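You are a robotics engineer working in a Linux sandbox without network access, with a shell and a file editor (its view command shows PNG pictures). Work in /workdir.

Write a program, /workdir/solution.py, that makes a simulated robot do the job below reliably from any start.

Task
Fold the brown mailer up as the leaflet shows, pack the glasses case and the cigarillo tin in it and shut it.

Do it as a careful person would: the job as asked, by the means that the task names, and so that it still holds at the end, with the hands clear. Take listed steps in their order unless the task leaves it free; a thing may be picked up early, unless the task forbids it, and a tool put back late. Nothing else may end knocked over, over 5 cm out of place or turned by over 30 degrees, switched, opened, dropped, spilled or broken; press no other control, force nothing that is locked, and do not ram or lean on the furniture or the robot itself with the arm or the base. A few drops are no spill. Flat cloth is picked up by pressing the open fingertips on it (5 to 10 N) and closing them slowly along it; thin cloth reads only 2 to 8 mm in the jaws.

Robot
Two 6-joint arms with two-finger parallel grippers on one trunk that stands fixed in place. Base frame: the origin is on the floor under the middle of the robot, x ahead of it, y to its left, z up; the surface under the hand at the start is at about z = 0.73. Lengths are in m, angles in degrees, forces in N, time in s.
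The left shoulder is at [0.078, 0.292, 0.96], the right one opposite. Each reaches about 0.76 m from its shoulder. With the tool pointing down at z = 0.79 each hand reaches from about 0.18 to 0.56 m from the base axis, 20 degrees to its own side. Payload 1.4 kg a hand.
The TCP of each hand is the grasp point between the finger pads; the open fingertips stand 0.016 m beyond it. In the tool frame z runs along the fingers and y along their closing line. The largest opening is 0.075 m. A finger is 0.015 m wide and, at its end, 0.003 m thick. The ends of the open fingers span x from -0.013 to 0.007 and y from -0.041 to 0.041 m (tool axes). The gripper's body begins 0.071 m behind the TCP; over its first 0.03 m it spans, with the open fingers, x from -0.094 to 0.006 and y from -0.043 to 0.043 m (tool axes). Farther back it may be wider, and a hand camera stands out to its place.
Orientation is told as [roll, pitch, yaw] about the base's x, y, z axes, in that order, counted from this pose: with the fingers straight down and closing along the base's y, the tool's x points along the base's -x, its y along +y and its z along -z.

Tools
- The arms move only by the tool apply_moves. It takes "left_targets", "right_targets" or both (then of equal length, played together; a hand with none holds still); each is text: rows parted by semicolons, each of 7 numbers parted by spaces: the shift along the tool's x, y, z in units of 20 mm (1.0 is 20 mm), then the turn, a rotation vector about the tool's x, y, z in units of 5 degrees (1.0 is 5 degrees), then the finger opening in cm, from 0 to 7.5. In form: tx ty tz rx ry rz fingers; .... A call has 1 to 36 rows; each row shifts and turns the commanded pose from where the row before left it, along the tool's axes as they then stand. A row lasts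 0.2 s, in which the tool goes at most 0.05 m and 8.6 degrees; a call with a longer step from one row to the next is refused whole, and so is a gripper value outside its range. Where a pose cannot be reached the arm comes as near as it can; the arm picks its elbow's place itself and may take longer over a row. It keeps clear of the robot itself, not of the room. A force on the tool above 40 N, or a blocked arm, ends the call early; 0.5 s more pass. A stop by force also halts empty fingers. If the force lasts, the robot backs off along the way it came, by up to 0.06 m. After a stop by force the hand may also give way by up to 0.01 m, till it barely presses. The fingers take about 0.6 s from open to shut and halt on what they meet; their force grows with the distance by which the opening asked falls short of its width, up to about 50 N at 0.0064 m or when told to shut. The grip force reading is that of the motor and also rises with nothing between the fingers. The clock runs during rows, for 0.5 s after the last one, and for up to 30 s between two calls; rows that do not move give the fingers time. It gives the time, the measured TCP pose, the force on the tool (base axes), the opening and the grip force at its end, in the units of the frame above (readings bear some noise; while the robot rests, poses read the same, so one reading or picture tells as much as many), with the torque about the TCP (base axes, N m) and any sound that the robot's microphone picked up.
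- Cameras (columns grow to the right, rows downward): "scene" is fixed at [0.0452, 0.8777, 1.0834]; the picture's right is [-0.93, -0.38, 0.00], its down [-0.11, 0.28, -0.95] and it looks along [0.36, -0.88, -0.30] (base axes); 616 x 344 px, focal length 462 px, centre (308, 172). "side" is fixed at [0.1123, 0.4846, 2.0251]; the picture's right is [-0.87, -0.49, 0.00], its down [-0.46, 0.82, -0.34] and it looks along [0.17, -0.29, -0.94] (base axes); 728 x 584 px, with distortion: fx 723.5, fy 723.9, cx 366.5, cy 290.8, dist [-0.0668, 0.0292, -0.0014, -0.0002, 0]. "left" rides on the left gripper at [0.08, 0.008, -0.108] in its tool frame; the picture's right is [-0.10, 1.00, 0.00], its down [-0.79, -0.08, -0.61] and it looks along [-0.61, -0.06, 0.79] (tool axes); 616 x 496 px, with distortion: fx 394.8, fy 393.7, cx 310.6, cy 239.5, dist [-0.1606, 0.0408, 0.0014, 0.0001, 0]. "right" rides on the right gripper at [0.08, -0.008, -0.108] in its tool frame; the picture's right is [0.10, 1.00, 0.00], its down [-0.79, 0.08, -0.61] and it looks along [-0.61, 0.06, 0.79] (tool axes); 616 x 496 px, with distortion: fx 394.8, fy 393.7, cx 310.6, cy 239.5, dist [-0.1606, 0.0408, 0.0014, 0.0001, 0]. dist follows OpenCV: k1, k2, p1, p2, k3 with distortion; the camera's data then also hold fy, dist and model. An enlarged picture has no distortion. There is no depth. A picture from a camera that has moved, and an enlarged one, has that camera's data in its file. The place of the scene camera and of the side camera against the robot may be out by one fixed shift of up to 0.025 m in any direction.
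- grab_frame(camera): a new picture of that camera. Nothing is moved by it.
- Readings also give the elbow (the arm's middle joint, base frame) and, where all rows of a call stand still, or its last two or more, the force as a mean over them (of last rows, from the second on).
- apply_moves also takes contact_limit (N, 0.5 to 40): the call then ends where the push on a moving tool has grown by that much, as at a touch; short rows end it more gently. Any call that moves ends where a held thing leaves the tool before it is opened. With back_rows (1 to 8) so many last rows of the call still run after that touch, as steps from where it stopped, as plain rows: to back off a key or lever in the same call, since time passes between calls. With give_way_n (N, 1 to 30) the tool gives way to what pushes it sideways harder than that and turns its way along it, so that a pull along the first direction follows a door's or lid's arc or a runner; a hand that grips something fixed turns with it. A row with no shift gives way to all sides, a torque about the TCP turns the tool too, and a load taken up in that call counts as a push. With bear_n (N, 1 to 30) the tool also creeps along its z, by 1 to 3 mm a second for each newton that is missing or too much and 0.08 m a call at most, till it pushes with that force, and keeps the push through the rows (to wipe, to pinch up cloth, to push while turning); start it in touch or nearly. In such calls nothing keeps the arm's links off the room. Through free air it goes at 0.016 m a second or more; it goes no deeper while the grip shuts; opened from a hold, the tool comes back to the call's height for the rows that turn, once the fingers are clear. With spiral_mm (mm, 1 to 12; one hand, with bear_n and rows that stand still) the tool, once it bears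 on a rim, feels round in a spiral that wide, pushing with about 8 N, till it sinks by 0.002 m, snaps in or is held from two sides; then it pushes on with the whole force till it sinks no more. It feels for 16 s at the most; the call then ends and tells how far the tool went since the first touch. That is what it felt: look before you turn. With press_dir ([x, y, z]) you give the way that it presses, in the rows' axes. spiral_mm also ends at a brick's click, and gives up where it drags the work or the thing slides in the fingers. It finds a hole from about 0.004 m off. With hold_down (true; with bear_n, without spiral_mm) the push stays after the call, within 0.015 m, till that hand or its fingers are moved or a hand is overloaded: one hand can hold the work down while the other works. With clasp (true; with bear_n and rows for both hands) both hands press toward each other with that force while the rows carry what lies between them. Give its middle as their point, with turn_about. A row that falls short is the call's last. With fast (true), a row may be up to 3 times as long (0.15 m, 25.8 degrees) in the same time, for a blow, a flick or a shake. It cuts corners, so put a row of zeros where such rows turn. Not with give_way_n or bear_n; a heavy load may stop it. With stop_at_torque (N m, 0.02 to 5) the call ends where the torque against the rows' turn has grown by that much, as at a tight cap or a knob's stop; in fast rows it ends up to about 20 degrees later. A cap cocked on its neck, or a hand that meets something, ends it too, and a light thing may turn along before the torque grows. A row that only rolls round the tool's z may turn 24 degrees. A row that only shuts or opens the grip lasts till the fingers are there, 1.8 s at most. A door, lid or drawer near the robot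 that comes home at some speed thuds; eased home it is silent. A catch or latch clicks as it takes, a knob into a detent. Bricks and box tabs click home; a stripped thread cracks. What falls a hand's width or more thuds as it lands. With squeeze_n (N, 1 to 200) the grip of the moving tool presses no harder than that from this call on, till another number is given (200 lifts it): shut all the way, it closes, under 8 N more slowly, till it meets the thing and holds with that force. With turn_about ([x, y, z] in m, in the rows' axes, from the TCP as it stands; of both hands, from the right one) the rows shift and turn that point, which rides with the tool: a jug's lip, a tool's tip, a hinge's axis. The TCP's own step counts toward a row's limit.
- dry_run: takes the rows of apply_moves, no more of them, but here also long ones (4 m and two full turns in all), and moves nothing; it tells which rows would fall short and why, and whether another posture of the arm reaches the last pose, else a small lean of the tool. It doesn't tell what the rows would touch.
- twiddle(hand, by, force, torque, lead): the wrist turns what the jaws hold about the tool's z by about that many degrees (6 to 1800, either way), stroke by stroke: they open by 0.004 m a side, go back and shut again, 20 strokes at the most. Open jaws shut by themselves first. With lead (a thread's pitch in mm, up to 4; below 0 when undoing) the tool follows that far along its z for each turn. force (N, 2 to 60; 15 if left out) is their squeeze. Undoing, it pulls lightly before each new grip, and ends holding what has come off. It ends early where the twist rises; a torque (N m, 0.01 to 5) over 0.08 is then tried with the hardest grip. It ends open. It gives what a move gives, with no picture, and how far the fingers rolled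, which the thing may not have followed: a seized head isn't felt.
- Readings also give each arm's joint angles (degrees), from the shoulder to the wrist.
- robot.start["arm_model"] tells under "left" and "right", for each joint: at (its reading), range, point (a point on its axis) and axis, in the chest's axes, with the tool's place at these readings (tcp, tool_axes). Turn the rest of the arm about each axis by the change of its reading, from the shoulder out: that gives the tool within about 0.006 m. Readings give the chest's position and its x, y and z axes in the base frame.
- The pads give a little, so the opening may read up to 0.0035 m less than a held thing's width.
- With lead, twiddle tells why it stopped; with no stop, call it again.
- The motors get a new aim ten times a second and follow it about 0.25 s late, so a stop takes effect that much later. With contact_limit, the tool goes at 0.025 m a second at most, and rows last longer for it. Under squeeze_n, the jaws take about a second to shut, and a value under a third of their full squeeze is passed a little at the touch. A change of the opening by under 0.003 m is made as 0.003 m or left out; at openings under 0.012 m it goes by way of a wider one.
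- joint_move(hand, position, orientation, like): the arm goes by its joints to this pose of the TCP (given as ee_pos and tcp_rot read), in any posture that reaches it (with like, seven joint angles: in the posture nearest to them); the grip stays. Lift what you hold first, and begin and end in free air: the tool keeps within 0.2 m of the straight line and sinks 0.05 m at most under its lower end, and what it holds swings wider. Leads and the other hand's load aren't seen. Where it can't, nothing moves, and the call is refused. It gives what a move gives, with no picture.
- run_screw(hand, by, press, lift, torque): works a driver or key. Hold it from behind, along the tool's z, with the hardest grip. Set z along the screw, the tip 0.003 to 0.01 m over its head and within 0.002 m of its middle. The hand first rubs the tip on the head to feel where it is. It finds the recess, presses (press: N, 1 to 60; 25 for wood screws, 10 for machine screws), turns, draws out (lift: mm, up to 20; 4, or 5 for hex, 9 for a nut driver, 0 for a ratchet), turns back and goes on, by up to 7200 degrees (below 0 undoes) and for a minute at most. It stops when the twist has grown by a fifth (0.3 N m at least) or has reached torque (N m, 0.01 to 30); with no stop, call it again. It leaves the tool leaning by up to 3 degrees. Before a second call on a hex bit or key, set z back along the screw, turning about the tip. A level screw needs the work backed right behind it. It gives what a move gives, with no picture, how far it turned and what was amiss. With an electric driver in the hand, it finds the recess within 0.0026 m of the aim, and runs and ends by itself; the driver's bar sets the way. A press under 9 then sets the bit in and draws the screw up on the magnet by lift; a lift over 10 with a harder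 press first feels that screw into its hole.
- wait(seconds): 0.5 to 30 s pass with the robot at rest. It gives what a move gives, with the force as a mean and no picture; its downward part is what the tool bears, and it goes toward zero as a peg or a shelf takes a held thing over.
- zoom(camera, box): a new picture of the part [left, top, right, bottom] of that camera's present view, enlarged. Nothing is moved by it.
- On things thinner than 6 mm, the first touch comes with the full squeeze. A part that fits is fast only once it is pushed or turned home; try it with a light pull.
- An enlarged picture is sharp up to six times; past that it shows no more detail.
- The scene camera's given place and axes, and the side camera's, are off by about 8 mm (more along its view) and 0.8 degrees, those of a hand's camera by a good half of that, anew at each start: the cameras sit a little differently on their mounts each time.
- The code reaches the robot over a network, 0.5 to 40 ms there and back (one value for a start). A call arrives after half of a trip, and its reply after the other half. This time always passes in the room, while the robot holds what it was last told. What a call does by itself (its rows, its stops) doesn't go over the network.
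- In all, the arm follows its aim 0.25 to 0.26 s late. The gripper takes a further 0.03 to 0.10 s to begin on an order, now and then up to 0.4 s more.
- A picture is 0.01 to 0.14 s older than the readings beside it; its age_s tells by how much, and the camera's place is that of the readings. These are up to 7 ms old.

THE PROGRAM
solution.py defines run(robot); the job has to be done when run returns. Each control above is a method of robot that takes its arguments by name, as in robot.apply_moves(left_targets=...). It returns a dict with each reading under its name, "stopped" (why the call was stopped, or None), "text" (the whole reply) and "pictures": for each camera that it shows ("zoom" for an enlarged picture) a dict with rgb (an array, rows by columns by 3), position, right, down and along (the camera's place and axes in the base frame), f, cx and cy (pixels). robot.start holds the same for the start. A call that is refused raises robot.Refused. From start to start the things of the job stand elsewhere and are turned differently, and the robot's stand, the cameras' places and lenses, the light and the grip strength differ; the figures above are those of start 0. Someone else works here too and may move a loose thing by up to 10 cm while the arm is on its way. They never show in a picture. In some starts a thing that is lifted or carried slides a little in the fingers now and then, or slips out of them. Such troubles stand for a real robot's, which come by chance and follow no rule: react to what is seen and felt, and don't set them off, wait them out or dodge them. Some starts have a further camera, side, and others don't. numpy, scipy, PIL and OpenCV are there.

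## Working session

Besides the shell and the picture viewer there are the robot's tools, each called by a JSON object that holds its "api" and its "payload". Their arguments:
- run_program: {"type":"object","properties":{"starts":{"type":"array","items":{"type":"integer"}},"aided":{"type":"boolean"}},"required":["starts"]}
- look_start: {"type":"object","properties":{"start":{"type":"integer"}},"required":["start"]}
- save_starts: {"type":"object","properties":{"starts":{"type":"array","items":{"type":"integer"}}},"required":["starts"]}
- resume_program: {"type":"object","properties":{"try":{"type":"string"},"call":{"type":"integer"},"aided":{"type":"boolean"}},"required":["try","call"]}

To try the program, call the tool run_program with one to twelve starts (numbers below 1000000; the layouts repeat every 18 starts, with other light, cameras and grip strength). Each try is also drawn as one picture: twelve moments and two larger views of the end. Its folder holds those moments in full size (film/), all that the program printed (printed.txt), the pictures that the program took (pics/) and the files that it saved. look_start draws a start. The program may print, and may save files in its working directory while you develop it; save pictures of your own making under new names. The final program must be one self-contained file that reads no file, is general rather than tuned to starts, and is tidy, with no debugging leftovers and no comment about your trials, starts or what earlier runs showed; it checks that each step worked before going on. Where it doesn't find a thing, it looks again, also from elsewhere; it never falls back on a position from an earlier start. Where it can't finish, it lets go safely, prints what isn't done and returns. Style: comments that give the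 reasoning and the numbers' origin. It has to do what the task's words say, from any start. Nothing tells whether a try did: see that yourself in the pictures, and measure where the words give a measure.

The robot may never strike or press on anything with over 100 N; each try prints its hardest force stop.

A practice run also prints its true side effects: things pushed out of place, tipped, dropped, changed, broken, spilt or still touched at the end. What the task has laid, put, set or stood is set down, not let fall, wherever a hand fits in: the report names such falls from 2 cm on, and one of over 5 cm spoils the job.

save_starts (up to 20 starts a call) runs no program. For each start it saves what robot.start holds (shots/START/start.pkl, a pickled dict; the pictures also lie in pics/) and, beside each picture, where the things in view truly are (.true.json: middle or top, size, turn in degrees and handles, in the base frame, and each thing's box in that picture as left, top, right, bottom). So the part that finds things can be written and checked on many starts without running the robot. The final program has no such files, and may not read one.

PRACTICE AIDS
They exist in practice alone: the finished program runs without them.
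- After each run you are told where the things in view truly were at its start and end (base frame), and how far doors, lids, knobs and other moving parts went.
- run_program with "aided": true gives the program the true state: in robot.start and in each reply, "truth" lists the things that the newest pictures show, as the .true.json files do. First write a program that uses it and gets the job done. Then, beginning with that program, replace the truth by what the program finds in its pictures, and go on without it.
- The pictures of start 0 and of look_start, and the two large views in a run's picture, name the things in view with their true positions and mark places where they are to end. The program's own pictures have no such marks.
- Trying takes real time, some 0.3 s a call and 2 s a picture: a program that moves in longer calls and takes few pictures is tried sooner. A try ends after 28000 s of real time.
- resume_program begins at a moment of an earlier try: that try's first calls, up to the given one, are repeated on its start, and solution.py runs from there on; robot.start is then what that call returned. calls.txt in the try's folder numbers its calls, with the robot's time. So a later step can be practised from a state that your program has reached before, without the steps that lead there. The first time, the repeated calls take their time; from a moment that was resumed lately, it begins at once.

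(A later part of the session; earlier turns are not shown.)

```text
truly, at the end (base frame, m): brown mailer middle [0.375, 0.163, 0.731], turned -87.0 degrees; glasses case middle [0.381, 0.163, 0.743], turned -87.0 degrees; cigarillo tin middle [0.382, 0.167, 0.763], turned -86.0 degrees; brown mailer left wall top middle [0.37, 0.258, 0.8], turned to 89.3 degrees (shut 90.0, open 0.0); brown mailer left front ear middle [0.337, 0.256, 0.764], turned to 89.5 degrees (shut 90.0, open 0.0); brown mailer left outer wall middle [0.37, 0.261, 0.766], turned to 89.6 degrees (shut 90.0, open 0.0); brown mailer left inner wall middle [0.37, 0.254, 0.766], turned to 90.1 degrees (shut 90.0, open 0.0); brown mailer left lid wing middle [0.372, 0.247, 0.772], turned to 97.7 degrees (shut 90.0, open 0.0); brown mailer left back ear middle [0.402, 0.26, 0.764], turned to 89.5 degrees (shut 90.0, open 0.0); grey parts board middle [0.446, -0.138, 0.734], turned -107.0 degrees; brown mailer lid middle [0.376, 0.163, 0.797], turned to 91.5 degrees (shut 90.0, open 0.0); brown mailer front wall middle [0.316, 0.16, 0.765], turned to 89.4 degrees (shut 90.0, open 0.0); brown mailer tuck flap middle [0.319, 0.16, 0.764], turned to 88.1 degrees (shut 90.0, open 0.0); brown mailer back wall middle [0.433, 0.166, 0.766], turned to 90.8 degrees (shut 90.0, open 0.0); brown mailer right wall top middle [0.38, 0.068, 0.8], turned to 87.2 degrees (shut 90.0, open 0.0); brown mailer right front ear middle [0.347, 0.066, 0.764], turned to 89.5 degrees (shut 90.0, open 0.0)
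truly, parts that move: brown mailer right front ear turns from 90 (shut) to 0 (open) degrees: -0 at the start, -26 to 151.1 on the way, 89.5 at the end; brown mailer right outer wall turns from 90 (shut) to 0 (open) degrees: -0 at the start, -0.1 to 90.4 on the way, 89.6 at the end; brown mailer right wall top turns from 90 (shut) to 0 (open) degrees: 0 at the start, 0 to 94.9 on the way, 87.2 at the end; brown mailer front wall turns from 90 (shut) to 0 (open) degrees: 0 at the start, 0 to 145.9 on the way, 89.4 at the end; brown mailer right inner wall turns from 90 (shut) to 0 (open) degrees: 0 at the start, 0 to 103.4 on the way, 92.2 at the end; brown mailer right back ear turns from 90 (shut) to 0 (open) degrees: 0 at the start, 0 to 156.1 on the way, 89.5 at the end; brown mailer back wall turns from 90 (shut) to 0 (open) degrees: -0 at the start, -0.4 to 92.3 on the way, 90.8 at the end; brown mailer left front ear turns from 90 (shut) to 0 (open) degrees: -0 at the start, -20.6 to 152 on the way, 89.5 at the end
END 730 s

start 118: the program ran to its end; ended at 835 s after 536 calls; force stops 0; side effects: none; picture: runs/067_start118/film.png
truly, at the start (base frame, m): brown mailer middle [0.325, 0.233, 0.731], turned -101.0 degrees; glasses case middle [0.433, -0.188, 0.748], turned -106.0 degrees; brown mailer inside top [0.329, 0.232, 0.733], turned -101.0 degrees; cigarillo tin middle [0.518, -0.212, 0.747], turned -106.0 degrees; brown mailer front wall middle [0.234, 0.251, 0.731], turned to 0.0 degrees (shut 90.0, open 0.0); brown mailer back wall middle [0.416, 0.215, 0.731], turned to -0.0 degrees (shut 90.0, open 0.0); brown mailer right outer wall middle [0.299, 0.103, 0.731], turned to -0.0 degrees (shut 90.0, open 0.0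); brown mailer left outer wall middle [0.351, 0.363, 0.731], turned to -0.0 degrees (shut 90.0, open 0.0); brown mailer right front ear middle [0.211, 0.132, 0.731], turned to -0.0 degrees (shut 90.0, open 0.0); brown mailer right back ear middle [0.391, 0.096, 0.731], turned to 0.0 degrees (shut 90.0, open 0.0); brown mailer left front ear middle [0.258, 0.37, 0.731], turned to -0.0 degrees (shut 90.0, open 0.0); brown mailer left back ear middle [0.438, 0.334, 0.731], turned to 0.0 degrees (shut 90.0, open 0.0); brown mailer right wall top middle [0.292, 0.066, 0.731], turned to 0.0 degrees (shut 90.0, open 0.0); brown mailer left wall top middle [0.358, 0.4, 0.731], turned to 0.0 degrees (shut 90.0, open 0.0); brown mailer lid middle [0.506, 0.197, 0.731], turned to -0.0 degrees (shut 90.0, open 0.0); brown mailer right inner wall middle [0.285, 0.03, 0.731], turned to 0.0 degrees (shut 90.0, open 0.0)
truly, at the end (base frame, m): brown mailer middle [0.374, 0.173, 0.731], turned -87.0 degrees; glasses case middle [0.386, 0.172, 0.743], turned -87.0 degrees; brown mailer inside top [0.378, 0.173, 0.733], turned -87.0 degrees; cigarillo tin middle [0.387, 0.177, 0.763], turned -86.0 degrees; brown mailer left wall top middle [0.368, 0.268, 0.8], turned to 89.6 degrees (shut 90.0, open 0.0); brown mailer left front ear middle [0.335, 0.266, 0.764], turned to 89.5 degrees (shut 90.0, open 0.0); brown mailer left outer wall middle [0.368, 0.271, 0.766], turned to 89.6 degrees (shut 90.0, open 0.0); brown mailer left inner wall middle [0.369, 0.264, 0.766], turned to 89.8 degrees (shut 90.0, open 0.0); brown mailer left lid wing middle [0.37, 0.256, 0.772], turned to 97.7 degrees (shut 90.0, open 0.0); brown mailer left back ear middle [0.4, 0.27, 0.764], turned to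 89.5 degrees (shut 90.0, open 0.0); grey parts board middle [0.474, -0.2, 0.734], turned -106.0 degrees; brown mailer lid middle [0.375, 0.173, 0.797], turned to 91.5 degrees (shut 90.0, open 0.0); brown mailer front wall middle [0.315, 0.169, 0.765], turned to 89.4 degrees (shut 90.0, open 0.0); brown mailer tuck flap middle [0.318, 0.169, 0.764], turned to 88.1 degrees (shut 90.0, open 0.0); brown mailer back wall middle [0.433, 0.176, 0.766], turned to 90.8 degrees (shut 90.0, open 0.0); brown mailer right wall top middle [0.38, 0.078, 0.8], turned to 89.0 degrees (shut 90.0, open 0.0)
truly, parts that move: brown mailer front wall turns from 90 (shut) to 0 (open) degrees: 0 at the start, 0 to 146.5 on the way, 89.4 at the end; brown mailer back wall turns from 90 (shut) to 0 (open) degrees: -0 at the start, -0 to 90.8 on the way, 90.8 at the end; brown mailer right outer wall turns from 90 (shut) to 0 (open) degrees: -0 at the start, -0 to 90.4 on the way, 89.6 at the end; brown mailer left outer wall turns from 90 (shut) to 0 (open) degrees: -0 at the start, -0 to 89.9 on the way, 89.6 at the end; brown mailer right front ear turns from 90 (shut) to 0 (open) degrees: -0 at the start, -27.8 to 152.6 on the way, 89.5 at the end; brown mailer right back ear turns from 90 (shut) to 0 (open) degrees: 0 at the start, 0 to 154.1 on the way, 89.5 at the end; brown mailer left front ear turns from 90 (shut) to 0 (open) degrees: -0 at the start, -22.4 to 153.2 on the way, 89.5 at the end; brown mailer left back ear turns from 90 (shut) to 0 (open) degrees: 0 at the start, 0 to 155.9 on the way, 89.5 at the end
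260.3 #168 TROUBLE the panel did not come up
379.7 #247 TROUBLE the panel did not come up
END 835 s

start 119: the program ran to its end; ended at 947 s after 600 calls; force stops 1, the hardest at 40 N; side effects: none; picture: runs/067_start119/film.png
truly, at the start (base frame, m): brown mailer middle [0.306, 0.027, 0.731], turned -104.0 degrees; glasses case middle [0.404, -0.417, 0.748], turned -29.0 degrees; brown mailer inside top [0.31, 0.026, 0.733], turned -104.0 degrees; cigarillo tin middle [0.446, -0.34, 0.747], turned -29.0 degrees; brown mailer front wall middle [0.216, 0.049, 0.731], turned to 0.0 degrees (shut 90.0, open 0.0); brown mailer back wall middle [0.397, 0.005, 0.731], turned to -0.0 degrees (shut 90.0, open 0.0); brown mailer left outer wall middle [0.338, 0.156, 0.731], turned to -0.0 degrees (shut 90.0, open 0.0); brown mailer left front ear middle [0.246, 0.166, 0.731], turned to -0.0 degrees (shut 90.0, open 0.0); brown mailer right outer wall middle [0.275, -0.102, 0.731], turned to -0.0 degrees (shut 90.0, open 0.0); brown mailer right front ear middle [0.189, -0.069, 0.731], turned to -0.0 degrees (shut 90.0, open 0.0); brown mailer left back ear middle [0.424, 0.123, 0.731], turned to 0.0 degrees (shut 90.0, open 0.0); brown mailer left wall top middle [0.347, 0.192, 0.731], turned to 0.0 degrees (shut 90.0, open 0.0); brown mailer right back ear middle [0.367, -0.113, 0.731], turned to 0.0 degrees (shut 90.0, open 0.0); brown mailer right wall top middle [0.266, -0.138, 0.731], turned to 0.0 degrees (shut 90.0, open 0.0); brown mailer left inner wall middle [0.355, 0.228, 0.731], turned to 0.0 degrees (shut 90.0, open 0.0); grey parts board middle [0.424, -0.38, 0.734], turned -29.0 degrees
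truly, at the end (base frame, m): brown mailer middle [0.382, 0.172, 0.731], turned -94.0 degrees; glasses case middle [0.389, 0.178, 0.743], turned 84.0 degrees; brown mailer inside top [0.386, 0.171, 0.733], turned -94.0 degrees; cigarillo tin middle [0.388, 0.17, 0.763], turned 86.0 degrees; brown mailer left wall top middle [0.389, 0.267, 0.8], turned to 85.0 degrees (shut 90.0, open 0.0); brown mailer left front ear middle [0.356, 0.269, 0.764], turned to 89.5 degrees (shut 90.0, open 0.0); brown mailer left outer wall middle [0.389, 0.27, 0.766], turned to 89.6 degrees (shut 90.0, open 0.0); brown mailer left inner wall middle [0.389, 0.263, 0.767], turned to 94.3 degrees (shut 90.0, open 0.0); brown mailer left lid wing middle [0.39, 0.255, 0.772], turned to 97.7 degrees (shut 90.0, open 0.0); brown mailer left back ear middle [0.421, 0.264, 0.764], turned to 89.5 degrees (shut 90.0, open 0.0); grey parts board middle [0.424, -0.38, 0.734], turned -29.0 degrees; brown mailer lid middle [0.383, 0.172, 0.797], turned to 91.5 degrees (shut 90.0, open 0.0); brown mailer front wall middle [0.323, 0.176, 0.765], turned to 89.4 degrees (shut 90.0, open 0.0); brown mailer tuck flap middle [0.326, 0.176, 0.764], turned to 88.1 degrees (shut 90.0, open 0.0); brown mailer back wall middle [0.441, 0.167, 0.766], turned to 90.8 degrees (shut 90.0, open 0.0); brown mailer right wall top middle [0.376, 0.077, 0.8], turned to 85.9 degrees (shut 90.0, open 0.0)
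truly, parts that move: brown mailer front wall turns from 90 (shut) to 0 (open) degrees: 0 at the start, 0 to 145.8 on the way, 89.4 at the end; brown mailer back wall turns from 90 (shut) to 0 (open) degrees: -0 at the start, -0 to 90.8 on the way, 90.8 at the end; brown mailer left outer wall turns from 90 (shut) to 0 (open) degrees: -0 at the start, -0 to 90.1 on the way, 89.6 at the end; brown mailer left front ear turns from 90 (shut) to 0 (open) degrees: -0 at the start, -21.1 to 152.7 on the way, 89.5 at the end; brown mailer right outer wall turns from 90 (shut) to 0 (open) degrees: -0 at the start, -0 to 90.4 on the way, 89.6 at the end; brown mailer right front ear turns from 90 (shut) to 0 (open) degrees: -0 at the start, -25.7 to 152 on the way, 89.5 at the end; brown mailer left back ear turns from 90 (shut) to 0 (open) degrees: 0 at the start, 0 to 150.7 on the way, 89.5 at the end; brown mailer left wall top turns from 90 (shut) to 0 (open) degrees: 0 at the start, 0 to 92.8 on the way, 85 at the end
194.3 #130 TROUBLE stopped in row 11 (right hand): the force on the tool passed its limit at 40 N (the readin
708.4 #456 TROUBLE stopped in row 21 (right hand): the held thing left the tool; the commanded pose is now th
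724.7 #467 TROUBLE the cigarillo tin is not where it was
END 947 s

start 124: the program ran to its end; ended at 789 s after 493 calls; force stops 0; side effects: none; picture: runs/067_start124/film.png
truly, at the start (base frame, m): brown mailer middle [0.479, 0.155, 0.731], turned -79.0 degrees; glasses case middle [0.584, -0.177, 0.748], turned 116.0 degrees; brown mailer inside top [0.483, 0.156, 0.733], turned -79.0 degrees; cigarillo tin middle [0.505, -0.216, 0.747], turned 116.0 degrees; brown mailer front wall middle [0.388, 0.137, 0.731], turned to 0.0 degrees (shut 90.0, open 0.0); brown mailer left front ear middle [0.366, 0.256, 0.731], turned to -0.0 degrees (shut 90.0, open 0.0); brown mailer right front ear middle [0.413, 0.018, 0.731], turned to -0.0 degrees (shut 90.0, open 0.0); brown mailer left outer wall middle [0.453, 0.285, 0.731], turned to -0.0 degrees (shut 90.0, open 0.0); brown mailer left wall top middle [0.446, 0.322, 0.731], turned to 0.0 degrees (shut 90.0, open 0.0); brown mailer left inner wall middle [0.439, 0.358, 0.731], turned to 0.0 degrees (shut 90.0, open 0.0); brown mailer right outer wall middle [0.505, 0.025, 0.731], turned to -0.0 degrees (shut 90.0, open 0.0); brown mailer right wall top middle [0.513, -0.011, 0.731], turned to 0.0 degrees (shut 90.0, open 0.0); brown mailer back wall middle [0.571, 0.173, 0.731], turned to -0.0 degrees (shut 90.0, open 0.0); brown mailer left back ear middle [0.546, 0.292, 0.731], turned to 0.0 degrees (shut 90.0, open 0.0); brown mailer right inner wall middle [0.52, -0.047, 0.731], turned to 0.0 degrees (shut 90.0, open 0.0); brown mailer right back ear middle [0.593, 0.054, 0.731], turned to 0.0 degrees (shut 90.0, open 0.0)
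truly, at the end (base frame, m): brown mailer middle [0.38, 0.147, 0.731], turned -89.0 degrees; glasses case middle [0.388, 0.148, 0.743], turned -88.0 degrees; cigarillo tin middle [0.387, 0.143, 0.763], turned 92.0 degrees; brown mailer left wall top middle [0.379, 0.242, 0.8], turned to 89.5 degrees (shut 90.0, open 0.0); brown mailer left front ear middle [0.346, 0.241, 0.764], turned to 89.5 degrees (shut 90.0, open 0.0); brown mailer left outer wall middle [0.379, 0.245, 0.766], turned to 89.6 degrees (shut 90.0, open 0.0); brown mailer left inner wall middle [0.379, 0.238, 0.766], turned to 89.9 degrees (shut 90.0, open 0.0); brown mailer left lid wing middle [0.38, 0.23, 0.772], turned to 97.8 degrees (shut 90.0, open 0.0); brown mailer left back ear middle [0.411, 0.243, 0.764], turned to 89.5 degrees (shut 90.0, open 0.0); brown mailer lid middle [0.381, 0.147, 0.797], turned to 91.5 degrees (shut 90.0, open 0.0); brown mailer front wall middle [0.321, 0.146, 0.765], turned to 89.4 degrees (shut 90.0, open 0.0); brown mailer tuck flap middle [0.324, 0.146, 0.764], turned to 88.1 degrees (shut 90.0, open 0.0); grey parts board middle [0.546, -0.196, 0.734], turned 116.0 degrees; brown mailer right wall top middle [0.382, 0.052, 0.8], turned to 87.5 degrees (shut 90.0, open 0.0); brown mailer back wall middle [0.439, 0.148, 0.766], turned to 90.8 degrees (shut 90.0, open 0.0); brown mailer right front ear middle [0.349, 0.051, 0.764], turned to 89.5 degrees (shut 90.0, open 0.0)
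truly, parts that move: brown mailer front wall turns from 90 (shut) to 0 (open) degrees: 0 at the start, 0 to 147 on the way, 89.4 at the end; brown mailer left front ear turns from 90 (shut) to 0 (open) degrees: -0 at the start, -23.6 to 152.3 on the way, 89.5 at the end; brown mailer right front ear turns from 90 (shut) to 0 (open) degrees: -0 at the start, -27.9 to 152.7 on the way, 89.5 at the end; brown mailer left outer wall turns from 90 (shut) to 0 (open) degrees: -0 at the start, -0 to 89.9 on the way, 89.6 at the end; brown mailer left wall top turns from 90 (shut) to 0 (open) degrees: 0 at the start, 0 to 98.5 on the way, 89.5 at the end; brown mailer left inner wall turns from 90 (shut) to 0 (open) degrees: 0 at the start, 0 to 101.6 on the way, 89.9 at the end; brown mailer right outer wall turns from 90 (shut) to 0 (open) degrees: -0 at the start, -0.1 to 90.4 on the way, 89.6 at the end; brown mailer right wall top turns from 90 (shut) to 0 (open) degrees: 0 at the start, 0 to 99.4 on the way, 87.5 at the end
END 789 s

start 125: the program ran to its end; ended at 725 s after 463 calls; force stops 0; side effects: none; picture: runs/067_start125/film.png
truly, at the start (base frame, m): brown mailer middle [0.463, 0.17, 0.731], turned -124.0 degrees; glasses case middle [0.438, -0.151, 0.748], turned -149.0 degrees; brown mailer inside top [0.466, 0.168, 0.733], turned -124.0 degrees; cigarillo tin middle [0.483, -0.226, 0.747], turned -149.0 degrees; brown mailer left front ear middle [0.453, 0.322, 0.731], turned to -0.0 degrees (shut 90.0, open 0.0); brown mailer front wall middle [0.385, 0.221, 0.731], turned to 0.0 degrees (shut 90.0, open 0.0); brown mailer left inner wall middle [0.577, 0.342, 0.731], turned to 0.0 degrees (shut 90.0, open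 0.0); brown mailer left wall top middle [0.557, 0.312, 0.731], turned to 0.0 degrees (shut 90.0, open 0.0); brown mailer left outer wall middle [0.536, 0.281, 0.731], turned to -0.0 degrees (shut 90.0, open 0.0); grey parts board middle [0.46, -0.188, 0.734], turned -149.0 degrees
truly, at the end (base frame, m): brown mailer middle [0.386, 0.17, 0.731], turned -90.0 degrees; glasses case middle [0.393, 0.168, 0.743], turned -90.0 degrees; brown mailer inside top [0.39, 0.17, 0.733], turned -90.0 degrees; cigarillo tin middle [0.389, 0.172, 0.763], turned -89.0 degrees; brown mailer left wall top middle [0.386, 0.265, 0.8], turned to 88.3 degrees (shut 90.0, open 0.0); brown mailer left front ear middle [0.353, 0.266, 0.764], turned to 89.5 degrees (shut 90.0, open 0.0); brown mailer left outer wall middle [0.386, 0.269, 0.766], turned to 89.6 degrees (shut 90.0, open 0.0); brown mailer left inner wall middle [0.386, 0.262, 0.766], turned to 91.1 degrees (shut 90.0, open 0.0); brown mailer left lid wing middle [0.388, 0.254, 0.772], turned to 97.5 degrees (shut 90.0, open 0.0); brown mailer left back ear middle [0.419, 0.265, 0.764], turned to 89.5 degrees (shut 90.0, open 0.0); grey parts board middle [0.46, -0.188, 0.734], turned -149.0 degrees; brown mailer lid middle [0.387, 0.17, 0.797], turned to 91.5 degrees (shut 90.0, open 0.0); brown mailer front wall middle [0.327, 0.171, 0.765], turned to 89.4 degrees (shut 90.0, open 0.0); brown mailer tuck flap middle [0.33, 0.171, 0.764], turned to 88.2 degrees (shut 90.0, open 0.0); brown mailer back wall middle [0.444, 0.17, 0.766], turned to 90.8 degrees (shut 90.0, open 0.0); brown mailer right wall top middle [0.386, 0.075, 0.8], turned to 87.9 degrees (shut 90.0, open 0.0)
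truly, parts that move: brown mailer left front ear turns from 90 (shut) to 0 (open) degrees: -0 at the start, -35.5 to 153 on the way, 89.5 at the end; brown mailer front wall turns from 90 (shut) to 0 (open) degrees: 0 at the start, 0 to 149.9 on the way, 89.4 at the end; brown mailer left inner wall turns from 90 (shut) to 0 (open) degrees: 0 at the start, 0 to 107.5 on the way, 91.1 at the end; brown mailer left wall top turns from 90 (shut) to 0 (open) degrees: 0 at the start, 0 to 98.3 on the way, 88.3 at the end; brown mailer left outer wall turns from 90 (shut) to 0 (open) degrees: -0 at the start, -0 to 90.3 on the way, 89.6 at the end; brown mailer right inner wall turns from 90 (shut) to 0 (open) degrees: 0 at the start, 0 to 106 on the way, 91.5 at the end; brown mailer right wall top turns from 90 (shut) to 0 (open) degrees: 0 at the start, 0 to 99 on the way, 87.9 at the end; brown mailer right outer wall turns from 90 (shut) to 0 (open) degrees: -0 at the start, -0.1 to 90.4 on the way, 89.6 at the end
END 724 s

start 126: the program ran to its end; ended at 754 s after 477 calls; force stops 0; side effects: none; picture: runs/067_start126/film.png
truly, at the start (base frame, m): brown mailer middle [0.273, 0.217, 0.731], turned -105.0 degrees; glasses case middle [0.31, -0.233, 0.748], turned -9.0 degrees; brown mailer inside top [0.277, 0.216, 0.733], turned -105.0 degrees; cigarillo tin middle [0.324, -0.147, 0.747], turned -9.0 degrees; brown mailer back wall middle [0.363, 0.193, 0.731], turned to -0.0 degrees (shut 90.0, open 0.0); brown mailer lid middle [0.451, 0.169, 0.731], turned to -0.0 degrees (shut 90.0, open 0.0); brown mailer right inner wall middle [0.219, 0.017, 0.731], turned to 0.0 degrees (shut 90.0, open 0.0); brown mailer right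 back ear middle [0.33, 0.076, 0.731], turned to 0.0 degrees (shut 90.0, open 0.0); brown mailer left back ear middle [0.394, 0.31, 0.731], turned to 0.0 degrees (shut 90.0, open 0.0); brown mailer right wall top middle [0.229, 0.053, 0.731], turned to 0.0 degrees (shut 90.0, open 0.0); brown mailer right outer wall middle [0.239, 0.089, 0.731], turned to -0.0 degrees (shut 90.0, open 0.0); brown mailer left outer wall middle [0.308, 0.345, 0.731], turned to -0.0 degrees (shut 90.0, open 0.0); brown mailer right lid wing middle [0.422, 0.06, 0.731], turned to 0.0 degrees (shut 90.0, open 0.0); brown mailer left lid wing middle [0.481, 0.277, 0.731], turned to 0.0 degrees (shut 90.0, open 0.0); brown mailer front wall middle [0.184, 0.241, 0.731], turned to 0.0 degrees (shut 90.0, open 0.0); grey parts board middle [0.317, -0.191, 0.734], turned -9.0 degrees
truly, at the end (base frame, m): brown mailer middle [0.375, 0.172, 0.731], turned -90.0 degrees; glasses case middle [0.38, 0.172, 0.743], turned 92.0 degrees; brown mailer inside top [0.379, 0.172, 0.733], turned -90.0 degrees; cigarillo tin middle [0.381, 0.171, 0.763], turned 91.0 degrees; brown mailer left wall top middle [0.374, 0.267, 0.8], turned to 88.4 degrees (shut 90.0, open 0.0); grey parts board middle [0.317, -0.191, 0.734], turned -9.0 degrees; brown mailer left front ear middle [0.341, 0.267, 0.764], turned to 89.5 degrees (shut 90.0, open 0.0); brown mailer left outer wall middle [0.374, 0.27, 0.766], turned to 89.6 degrees (shut 90.0, open 0.0); brown mailer left inner wall middle [0.374, 0.263, 0.766], turned to 91.0 degrees (shut 90.0, open 0.0); brown mailer left lid wing middle [0.375, 0.255, 0.772], turned to 98.1 degrees (shut 90.0, open 0.0); brown mailer left back ear middle [0.406, 0.267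, 0.764], turned to 89.5 degrees (shut 90.0, open 0.0); brown mailer lid middle [0.375, 0.172, 0.797], turned to 91.5 degrees (shut 90.0, open 0.0); brown mailer front wall middle [0.315, 0.171, 0.765], turned to 89.4 degrees (shut 90.0, open 0.0); brown mailer tuck flap middle [0.318, 0.171, 0.764], turned to 88.1 degrees (shut 90.0, open 0.0); brown mailer back wall middle [0.433, 0.172, 0.766], turned to 90.8 degrees (shut 90.0, open 0.0); brown mailer right wall top middle [0.375, 0.076, 0.8], turned to 84.9 degrees (shut 90.0, open 0.0)
truly, parts that move: brown mailer back wall turns from 90 (shut) to 0 (open) degrees: -0 at the start, -0 to 90.8 on the way, 90.8 at the end; brown mailer lid turns from 90 (shut) to 0 (open) degrees: -0 at the start, -1.7 to 91.5 on the way, 91.5 at the end; brown mailer right inner wall turns from 90 (shut) to 0 (open) degrees: 0 at the start, -0.7 to 109.5 on the way, 94.5 at the end; brown mailer right back ear turns from 90 (shut) to 0 (open) degrees: 0 at the start, -0.1 to 154.2 on the way, 89.5 at the end; brown mailer left back ear turns from 90 (shut) to 0 (open) degrees: 0 at the start, 0 to 153.5 on the way, 89.5 at the end; brown mailer right wall top turns from 90 (shut) to 0 (open) degrees: 0 at the start, 0 to 97.9 on the way, 84.9 at the end; brown mailer right outer wall turns from 90 (shut) to 0 (open) degrees: -0 at the start, -0 to 90.4 on the way, 89.6 at the end; brown mailer left outer wall turns from 90 (shut) to 0 (open) degrees: -0 at the start, -0 to 90.3 on the way, 89.6 at the end
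END 754 s

start 127: the program ran to its end; ended at 363 s after 229 calls; force stops 0; side effects: none; picture: runs/067_start127/film.png
truly, at the start (base frame, m): brown mailer middle [0.31, 0.297, 0.731], turned -62.0 degrees; glasses case middle [0.345, -0.119, 0.748], turned 66.0 degrees; brown mailer inside top [0.313, 0.299, 0.733], turned -62.0 degrees; cigarillo tin middle [0.265, -0.083, 0.747], turned 66.0 degrees; brown mailer right front ear middle [0.287, 0.146, 0.731], turned to -0.0 degrees (shut 90.0, open 0.0); grey parts board middle [0.306, -0.101, 0.734], turned 66.0 degrees; brown mailer right inner wall middle [0.408, 0.115, 0.731], turned to 0.0 degrees (shut 90.0, open 0.0); brown mailer right wall top middle [0.39, 0.147, 0.731], turned to 0.0 degrees (shut 90.0, open 0.0); brown mailer right outer wall middle [0.373, 0.18, 0.731], turned to -0.0 degrees (shut 90.0, open 0.0); brown mailer back wall middle [0.392, 0.341, 0.731], turned to -0.0 degrees (shut 90.0, open 0.0); brown mailer front wall middle [0.228, 0.253, 0.731], turned to 0.0 degrees (shut 90.0, open 0.0); brown mailer left outer wall middle [0.247, 0.413, 0.731], turned to -0.0 degrees (shut 90.0, open 0.0); brown mailer left back ear middle [0.333, 0.447, 0.731], turned to 0.0 degrees (shut 90.0, open 0.0); brown mailer left front ear middle [0.172, 0.36, 0.731], turned to -0.0 degrees (shut 90.0, open 0.0); brown mailer left wall top middle [0.229, 0.446, 0.731], turned to 0.0 degrees (shut 90.0, open 0.0); brown mailer right back ear middle [0.448, 0.233, 0.731], turned to 0.0 degrees (shut 90.0, open 0.0)
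truly, at the end (base frame, m): brown mailer middle [0.351, 0.268, 0.731], turned -83.0 degrees; glasses case middle [0.345, -0.119, 0.748], turned 66.0 degrees; brown mailer inside top [0.355, 0.269, 0.733], turned -83.0 degrees; cigarillo tin middle [0.265, -0.083, 0.747], turned 66.0 degrees; brown mailer right front ear middle [0.315, 0.142, 0.765], turned to 20.0 degrees (shut 90.0, open 0.0); brown mailer right outer wall middle [0.369, 0.137, 0.732], turned to 0.0 degrees (shut 90.0, open 0.0); brown mailer right wall top middle [0.374, 0.1, 0.732], turned to 0.0 degrees (shut 90.0, open 0.0); brown mailer right inner wall middle [0.378, 0.063, 0.732], turned to 0.0 degrees (shut 90.0, open 0.0); brown mailer right back ear middle [0.455, 0.185, 0.758], turned to 88.6 degrees (shut 90.0, open 0.0); brown mailer front wall middle [0.29, 0.26, 0.765], turned to 84.9 degrees (shut 90.0, open 0.0); brown mailer back wall middle [0.444, 0.28, 0.732], turned to 0.0 degrees (shut 90.0, open 0.0); brown mailer left inner wall middle [0.329, 0.442, 0.799], turned to 5.9 degrees (shut 90.0, open 0.0); brown mailer left front ear middle [0.303, 0.36, 0.766], turned to 85.1 degrees (shut 90.0, open 0.0); brown mailer left wall top middle [0.33, 0.427, 0.766], turned to 32.9 degrees (shut 90.0, open 0.0); brown mailer left outer wall middle [0.335, 0.396, 0.747], turned to 27.2 degrees (shut 90.0, open 0.0); brown mailer right lid wing middle [0.549, 0.181, 0.732], turned to 0.0 degrees (shut 90.0, open 0.0)
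truly, parts that move: brown mailer right front ear turns from 90 (shut) to 0 (open) degrees: -0 at the start, -26 to 20 on the way, 20 at the end; brown mailer right inner wall turns from 90 (shut) to 0 (open) degrees: 0 at the start, 0 to 0 on the way, 0 at the end; brown mailer right wall top turns from 90 (shut) to 0 (open) degrees: 0 at the start, 0 to 0 on the way, 0 at the end; brown mailer right outer wall turns from 90 (shut) to 0 (open) degrees: -0 at the start, -0 to -0 on the way, 0 at the end; brown mailer back wall turns from 90 (shut) to 0 (open) degrees: -0 at the start, -0.3 to 0.3 on the way, 0 at the end; brown mailer front wall turns from 90 (shut) to 0 (open) degrees: 0 at the start, 0 to 145.9 on the way, 84.9 at the end; brown mailer left outer wall turns from 90 (shut) to 0 (open) degrees: -0 at the start, -0 to 56.6 on the way, 27.2 at the end; brown mailer left back ear turns from 90 (shut) to 0 (open) degrees: 0 at the start, 0 to 151.2 on the way, 85.3 at the end
344.8 #215 TROUBLE the right hand has missed its grip
350.4 #218 TROUBLE the right arm cannot reach [0.3 0.2 0.8]
353.9 #221 TROUBLE the right arm cannot reach [0.3 0.2 0.8]
357.4 #224 TROUBLE the right arm cannot reach [0.3 0.2 0.8]
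360.9 #227 TROUBLE the right arm cannot reach [0.3 0.2 0.8]
Not done: fold the right front ear (the right arm cannot reach [0.3 0.2 0.8]).
The hands could not be parked (the right arm cannot reach [0.3 0.2 0.8]).
END 363 s
```

```bash
cd /workdir; awk '/^-- 7 /,/^END/' runs/067_start127/log.txt | cut -c1-210 | head -60; for r in 111:254 116:276 119:130; do echo == $r; grep -n -B7 -A8 "#${r#*:} TROUBLE" runs/067_start${r%:*}/log.txt | cut -c1-200; done
```

```text
-- 7 fold the right front ear #190
298.0 #191 lift_off:1257 |  | r [18 -36 41] e[4 -4 -4] g0 F[0 1 -1]
   place [350. 270.   8.]
312.9 #192 travel:1064 |  | r [94 -521 225] e[4 -2 1] g75 F[0 1 0]
   best (0, 90)
316.0 #193 travel:1064 |  | l [90 94 72] e[-2 -1 -1] g40 F[-5 -1 0]
316.0 #196 drag:1400 0.4s LOOK m0.96 box [-0.6  2.9  0.2]  
317.8 #197 drag:1401 |  | l [87 93 27] e[-5 -2 0] g40 F[0 0 1]
319.3 #198 drag:1402 | bearL=90 | l [89 93 26] e[-3 -2 -1] g2 F[-2 0 3]
321.7 #199 slide:1382 |  box 351 268 7 t0 | l [41 117 26] e[-3 -2 -1] g2 F[2 2 2]
323.0 #200 let_go:1262 | bearL=85 box 351 268 8 t0 | l [93 97 26] e[-2 1 -2] g40 F[2 0 -1]
   best 0.05
   best 0
324.8 #201 let_go:1271 |  | l [91 95 95] e[-5 0 -5] g40 F[-1 0 -2]
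324.8 #204 drag:1406 0.4s LOOK m0.95 box [-0.3  1.3 -0. ]  
   hold left [34. 20.  4.] [-20.  -9.   3.]
329.0 #205 travel:1064 |  | l [28 20 30] e[-6 0 -3] g0 F[2 0 -1]
329.0 #208 hold:1301 0.4s LOOK m0.95 box [-0.2  0.9  0. ]  
332.0 #209 hold:1310 |  | l [29 20 2] e[-5 0 -2] g0 F[0 2 19]
   option (15, np.float64(62.622983779743976), 7)
337.0 #210 travel:1064 |  | r [-62 -121 74] e[1 -1 0] g75 F[-2 -4 0]
337.0 #213 front_ear:1578 0.4s LOOK m0.92 box [0.  1.2 0.1]  
339.1 #214 front_ear:1581 | front=84 | r [-62 -122 24] e[1 -3 0] g75 F[-1 0 1]
344.8 #215 front_ear:1582 | fearR=20 front=85 box 351 268 7 t0 | r [-22 -109 64] e[0 5 21] g0 F[1 0 0]
344.8 #215 TROUBLE the right hand has missed its grip
347.1 #216 let_go:1262 |  | l [29 4 10] e[-5 -16 6] g30 F[0 2 10]
   best 0.04
   best 0
349.1 #217 let_go:1271 |  | l [24 29 97] e[-3 -4 -3] g30 F[0 -1 -1]
350.4 #218 let_go:1262 |  | r [-22 -112 58] e[0 2 16] g30 F[1 1 0]
   best 0.04
   best 0
350.4 #218 let_go:1271 |  | r [-22 -112 58] e[0 2 16] g30 F[1 1 0]
350.4 #218 TROUBLE the right arm cannot reach [0.3 0.2 0.8]
351.7 #219 let_go:1262 |  | l [24 29 98] e[-3 -4 -2] g30 F[1 -1 -2]
   best 0.04
   best 0
352.8 #220 let_go:1271 |  | l [20 44 139] e[0 -3 2] g30 F[1 -1 -1]
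353.9 #221 let_go:1262 |  | r [-22 -112 58] e[0 2 16] g30 F[1 0 1]
   best 0.04
   best 0
353.9 #221 let_go:1271 |  | r [-22 -112 58] e[0 2 16] g30 F[1 0 1]
353.9 #221 TROUBLE the right arm cannot reach [0.3 0.2 0.8]
355.2 #222 let_go:1262 |  | l [19 44 139] e[-1 -3 2] g30 F[1 0 -1]
   best 0.04
   best 0
356.3 #223 let_go:1271 |  | l [12 60 175] e[-1 -1 1] g30 F[0 0 -2]
357.4 #224 let_go:1262 |  | r [-22 -112 58] e[0 2 15] g30 F[0 0 0]
   best 0.04
   best 0
357.4 #224 let_go:1271 |  | r [-22 -112 58] e[0 2 15] g30 F[0 0 0]
357.4 #224 TROUBLE the right arm cannot reach [0.3 0.2 0.8]
358.7 #225 let_go:1262 |  | l [12 60 175] e[-1 -1 1] g30 F[0 0 -1]
   best 0.04
   best 0
359.8 #226 let_go:1271 |  | l [4 74 211] e[-2 0 0] g30 F[0 -1 -1]
360.9 #227 let_go:1262 |  | r [-23 -112 58] e[0 2 15] g30 F[0 0 1]
   best 0.04
   best 0
360.9 #227 let_go:1271 |  | r [-23 -112 58] e[0 2 15] g30 F[0 0 1]
== 111:254
183-   best -12
184-382.8 #248 back_wall:1637 |  | l [77 95 32] e[-3 0 -4] g30 F[-5 -1 1]
185-384.1 #249 back_wall:1638 |  | l [75 94 33] e[-4 -1 -3] g2 F[-6 0 0]
186-386.5 #250 lift_off:1257 |  box 400 171 0 t0 | r [-12 -10 21] e[-8 3 -4] g0 F[0 0 -2]
187-388.0 #251 slide:1382 |  box 392 167 0 t0 | l [66 90 32] e[-5 -2 -4] g2 F[6 1 2] r [-16 -16 19] e[-4 0 -5] g0 F[3 3 -2]
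188-   STOP stopped in row 4 (right hand): the force on the tool passed its limit at 40 N (the readings are from after the stop); the commanded pose is now the me
189-390.7 #254 back_wall:1646 |  | r [-3 -11 7] e[0 0 0] g0 F[-1 0 1]
190:390.7 #254 TROUBLE stopped in row 4 (right hand): the force on the tool passed its limit at 40 N (the reading
191-392.6 #255 recover:2035 |  | r [-5 -11 7] e[-6 1 3] g0 F[-4 -2 22]
192-393.9 #256 let_go:1262 |  | l [79 95 32] e[0 0 0] g30 F[1 0 0]
193-   best 0.0
194-   best 0
195-395.7 #257 let_go:1271 |  | l [90 94 99] e[10 0 -1] g30 F[0 0 -2]
196-395.7 #260 recover:2041 22.3s LOOK m0.87 box [-0.3  0.8  0.6] topR-5 outerR+5 
197-   best -12
198-421.1 #261 travel:1064 |  | l [77 98 80] e[-3 3 -1] g40 F[-6 -1 0]
== 116:276
202-   best -20
203-432.2 #270 back_wall:1637 |  | l [65 93 38] e[-3 -2 -5] g30 F[-4 0 0]
204-433.6 #271 back_wall:1638 | bearL=90 | l [64 94 38] e[-4 -1 -4] g2 F[-5 1 -1]
205-435.9 #272 lift_off:1257 |  box 368 180 6 t0 | r [13 -26 22] e[-8 2 -3] g0 F[0 0 -2]
206-437.4 #273 slide:1382 | outerR=47 box 380 169 0 t0 | l [84 73 39] e[-5 -2 -3] g2 F[-4 2 3] r [26 -43 22] e[-3 -1 -3] g0 F[0 0 -1]
207-   STOP stopped in row 5 (right hand): the force on the tool passed its limit at 40 N (the readings are from after the stop); the commanded pose is now the me
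208-440.3 #276 back_wall:1646 |  | r [25 -28 7] e[0 0 0] g0 F[-1 0 0]
209:440.3 #276 TROUBLE stopped in row 5 (right hand): the force on the tool passed its limit at 40 N (the reading
210-442.2 #277 recover:2035 |  | r [22 -23 7] e[-4 2 1] g0 F[-2 -2 20]
211-443.6 #278 let_go:1262 |  | l [68 96 38] e[0 1 0] g30 F[-1 0 1]
212-   best 0.0
213-   best 0
214-445.3 #279 let_go:1271 |  | l [74 95 95] e[6 0 -5] g30 F[-1 1 -1]
215-445.3 #282 recover:2041 20.3s LOOK m0.84 box [ 0.3 -0.1  0.2] topR+132 outerR+31 bearL-4 
216-   best -20
217-468.7 #283 travel:1064 |  | l [67 95 85] e[-1 0 -2] g40 F[-5 0 0]
== 119:130
93-184.2 #118 raise_edge:1454 |  | l [-101 39 13] e[-4 -4 -1] g75 F[0 0 1]
94-184.2 #121 raise_edge:1455 0.8s LOOK m0.87 box [2.  4.4 0.1] bearR+3 
95-185.7 #122 raise_edge:1457 |  | l [-94 47 12] e[3 4 -2] g75 F[0 0 1]
96-189.0 #126 raise_edge:1459 |  | l [-97 45 8] e[0 2 1] g75 F[0 3 11]
97-190.1 #127 raise_edge:1462 |  | l [-90 42 9] e[0 -1 1] g75 F[-5 0 4]
98-   STOP stopped in row 11 (right hand): the force on the tool passed its limit at 40 N (the readings are from after the stop); the commanded pose is now the m
99-194.3 #130 raise_edge:1465 |  box 344 255 -20 t0 | l [-76 51 20] e[0 0 0] g75 F[-1 1 0] r [26 -10 5] e[0 0 0] g0 F[0 0 1]
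100:194.3 #130 TROUBLE stopped in row 11 (right hand): the force on the tool passed its limit at 40 N (the readin
101-195.4 #131 let_go:1262 |  | l [-75 51 20] e[0 0 0] g75 F[0 0 0]
102-   best 0.04
103-   best 0
104-197.2 #132 let_go:1271 |  | l [-85 67 100] e[-2 0 0] g75 F[0 0 -2]
105-198.5 #133 let_go:1262 |  | r [29 -8 8] e[2 2 3] g30 F[1 0 0]
106-   best 0.04
107-   best 0
108-200.4 #134 let_go:1271 |  box 344 254 -20 t0 | r [26 -38 95] e[0 0 -5] g30 F[0 0 -3]
```

```bash
cd /workdir/dev; grep -n "def recover" -B62 -A75 steps.py | cut -d- -f2- | cut -c1-170
```

```text
        if self.angle('lid') < 65:
            o = self.pair(h, [(roll, pitch) for pitch in (0, 8, 16) for roll in (20, 30)],
                          lambda o: [slack(path(o)[0], 0.025)] + few(path(o), 7), ridge, press=13)
            self.travel(h, slack(path(o)[0], 0.025))
            self.look()
            ways = path(o)
            self.move({h: ways[:13]}, 0.01, rest=1)
            self.move({h: ways[13:16]}, 0.01, rest=4, squeeze_n=14)  # the jaws must hold the corner before the lid goes on
            down = [press(*k) for k in via([(74, 64, 12, 6.5, 8), (80, 64, 4, 7.5, 9), (91, 64, -4, 7.5, 11)], 7)]
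            self.move({h: ways[16:] + down}, 0.01, rest=6)
            self.move({h: [slack(down[-1], up) for up in (0, 0.05)]})
            self.look(5, 8, LID_STATES[1:], **LID_STATES[0])
            if self.angle('lid') < 65:
                raise Halt('the lid sprang open')
        w = press(90, 98, 0, 0, 9)
        self.travel(h, slack(w, 0.05))
        self.move({h: [slack(w), w]}, 0.012, rest=12)
        down = self.arm[h].short()[2] < 0.004
        self.move({h: [slack(w), slack(w, 0.1)]})
        for g in HANDS:
            self.park(g)
        self.look(5, 8, LID_STATES[1:], **LID_STATES[0])
        self.closed = down and self.angle('lid') > 78  # the pictures tell whether it has stayed, but only to 10 degrees

    def steps(self):
        """What is to be done, how, how to tell that it is, and the creases that a failed attempt may have left anywhere."""
        L, R = HANDS

        def crease(what, act, least, *names, also=(), states=()):
            return what, act, lambda: self.angle(*names) >= least, names + also, states

        return [
            ('find the mailer', self.calibrate, lambda: self.table is not None, ()),
            crease('fold the left back ear', lambda: self.back_ear(L), 65, 'bearL'),
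            ('slide the mailer within reach', self.bring_near, lambda: self.place is not None and self.in_place(1.5), ()),
            crease('fold the right back ear', lambda: self.back_ear(R), 65, 'bearR'),
            crease('raise the front wall', lambda: self.front_wall(L), 84, 'front', also=('fearL', 'fearR')),
            crease('fold the left front ear', lambda: self.front_ear(L), 72, 'fearL', also=('front',)),
            crease('crease the left side', lambda: self.side_up(L, 44, 100), 55, 'outerL', 'topL', 'innerL'),
            crease('fold the right front ear', lambda: self.front_ear(R), 72, 'fearR', also=('front',)),
            crease('crease the right side', lambda: self.side_up(R, 90, 112), 80, 'outerR', 'topR', 'innerR'),
            ('raise the back wall and roll the right side', self.first_side, lambda: R in self.rolled,
             ('back', 'outerR', 'topR', 'innerR'), WALL_STATES[R]),
            ('roll the left side', lambda: self.roll(L), lambda: L in self.rolled, ('outerL', 'topL', 'innerL'), WALL_STATES[L]),
            *[('pack the ' + n, lambda n=n: self.pack(n), lambda n=n: n in self.packed, ()) for n in GOODS],
            crease('fold the flap', lambda: self.flap(R), 42, 'flap', also=('lid',)),
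            crease('fold the right wing', lambda: self.wing(R), 88, 'wingR', also=('lid',)),
            crease('fold the left wing', lambda: self.wing(L), 88, 'wingL', also=('lid',)),
            ('shut the lid', lambda: self.shut(L), lambda: self.closed, ('lid', 'flap'), LID_STATES)]

    def hands_off(self, hands=HANDS):
        """Frees the hands and raises them; a thing that is still in the jaws is first put back."""
        for h in hands:
            arm = self.arm[h]
            if arm.load and arm.opening > 0.03:
                self.move({h: [slack(arm.aim, max(0, TABLE + 0.115 - arm.aim.p[2]))]}, 0.012)  # out of the box
                self.travel(h, slack(self.taken_from, 0.03))
                self.move({h: [self.taken_from]}, 0.008, rest=1)
            arm.load = None
            if (arm.aim.p + arm.aim.R @ TIP)[2] < TABLE + 0.2:
                self.let_go(h, max(arm.aim.grip, 3) if arm.aim.grip else max(arm.opening * 100 + 0.7, 3), 0.04)

615:    def recover(self, trouble, creases, states):
        if self.anchor:
            h, hold = self.anchor
            self.move({h: [hold] if self.holding(h) else [slack(hold), hold]}, 0.01)
            self.hands_off([OTHER[h]])
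        else:
            self.hands_off()
        self.world.expect(15, **{n: self.angle(n) for n in creases})
        if self.anchor or not isinstance(trouble, Lost):
            return self.look(8, others=states)
        if self.table is not None:
            for h in HANDS:
                self.park(h)
            self.survey()

    def attempt(self, what, act, done, creases, states=()):
        """Up to six tries at one step, each from what is seen after the last."""
        trouble = None
        for _ in range(6):
            try:
                if trouble:
                    self.recover(trouble, creases, states)
                    trouble = None
                if not (done() or self.anchor or self.in_place(3)) and self.angle('lid') < 20:
                    self.drag()
                if not done():
                    act()
                if done():
                    return
            except (Halt, self.robot.Refused) as error:
                trouble = error
        raise Halt(trouble or 'it does not stay')


def run(robot):
    job = Job(robot)
    todo = job.steps()
    try:
        while todo:
            job.attempt(*todo[0])
            todo.pop(0)
    except Halt as why:
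        print('Not done: %s (%s).' % (', '.join(step[0] for step in todo), why))
    try:
        job.hands_off()
        for h in HANDS:
            job.park(h)
    except (Halt, robot.Refused) as why:
        print('The hands could not be parked (%s).' % why)
```

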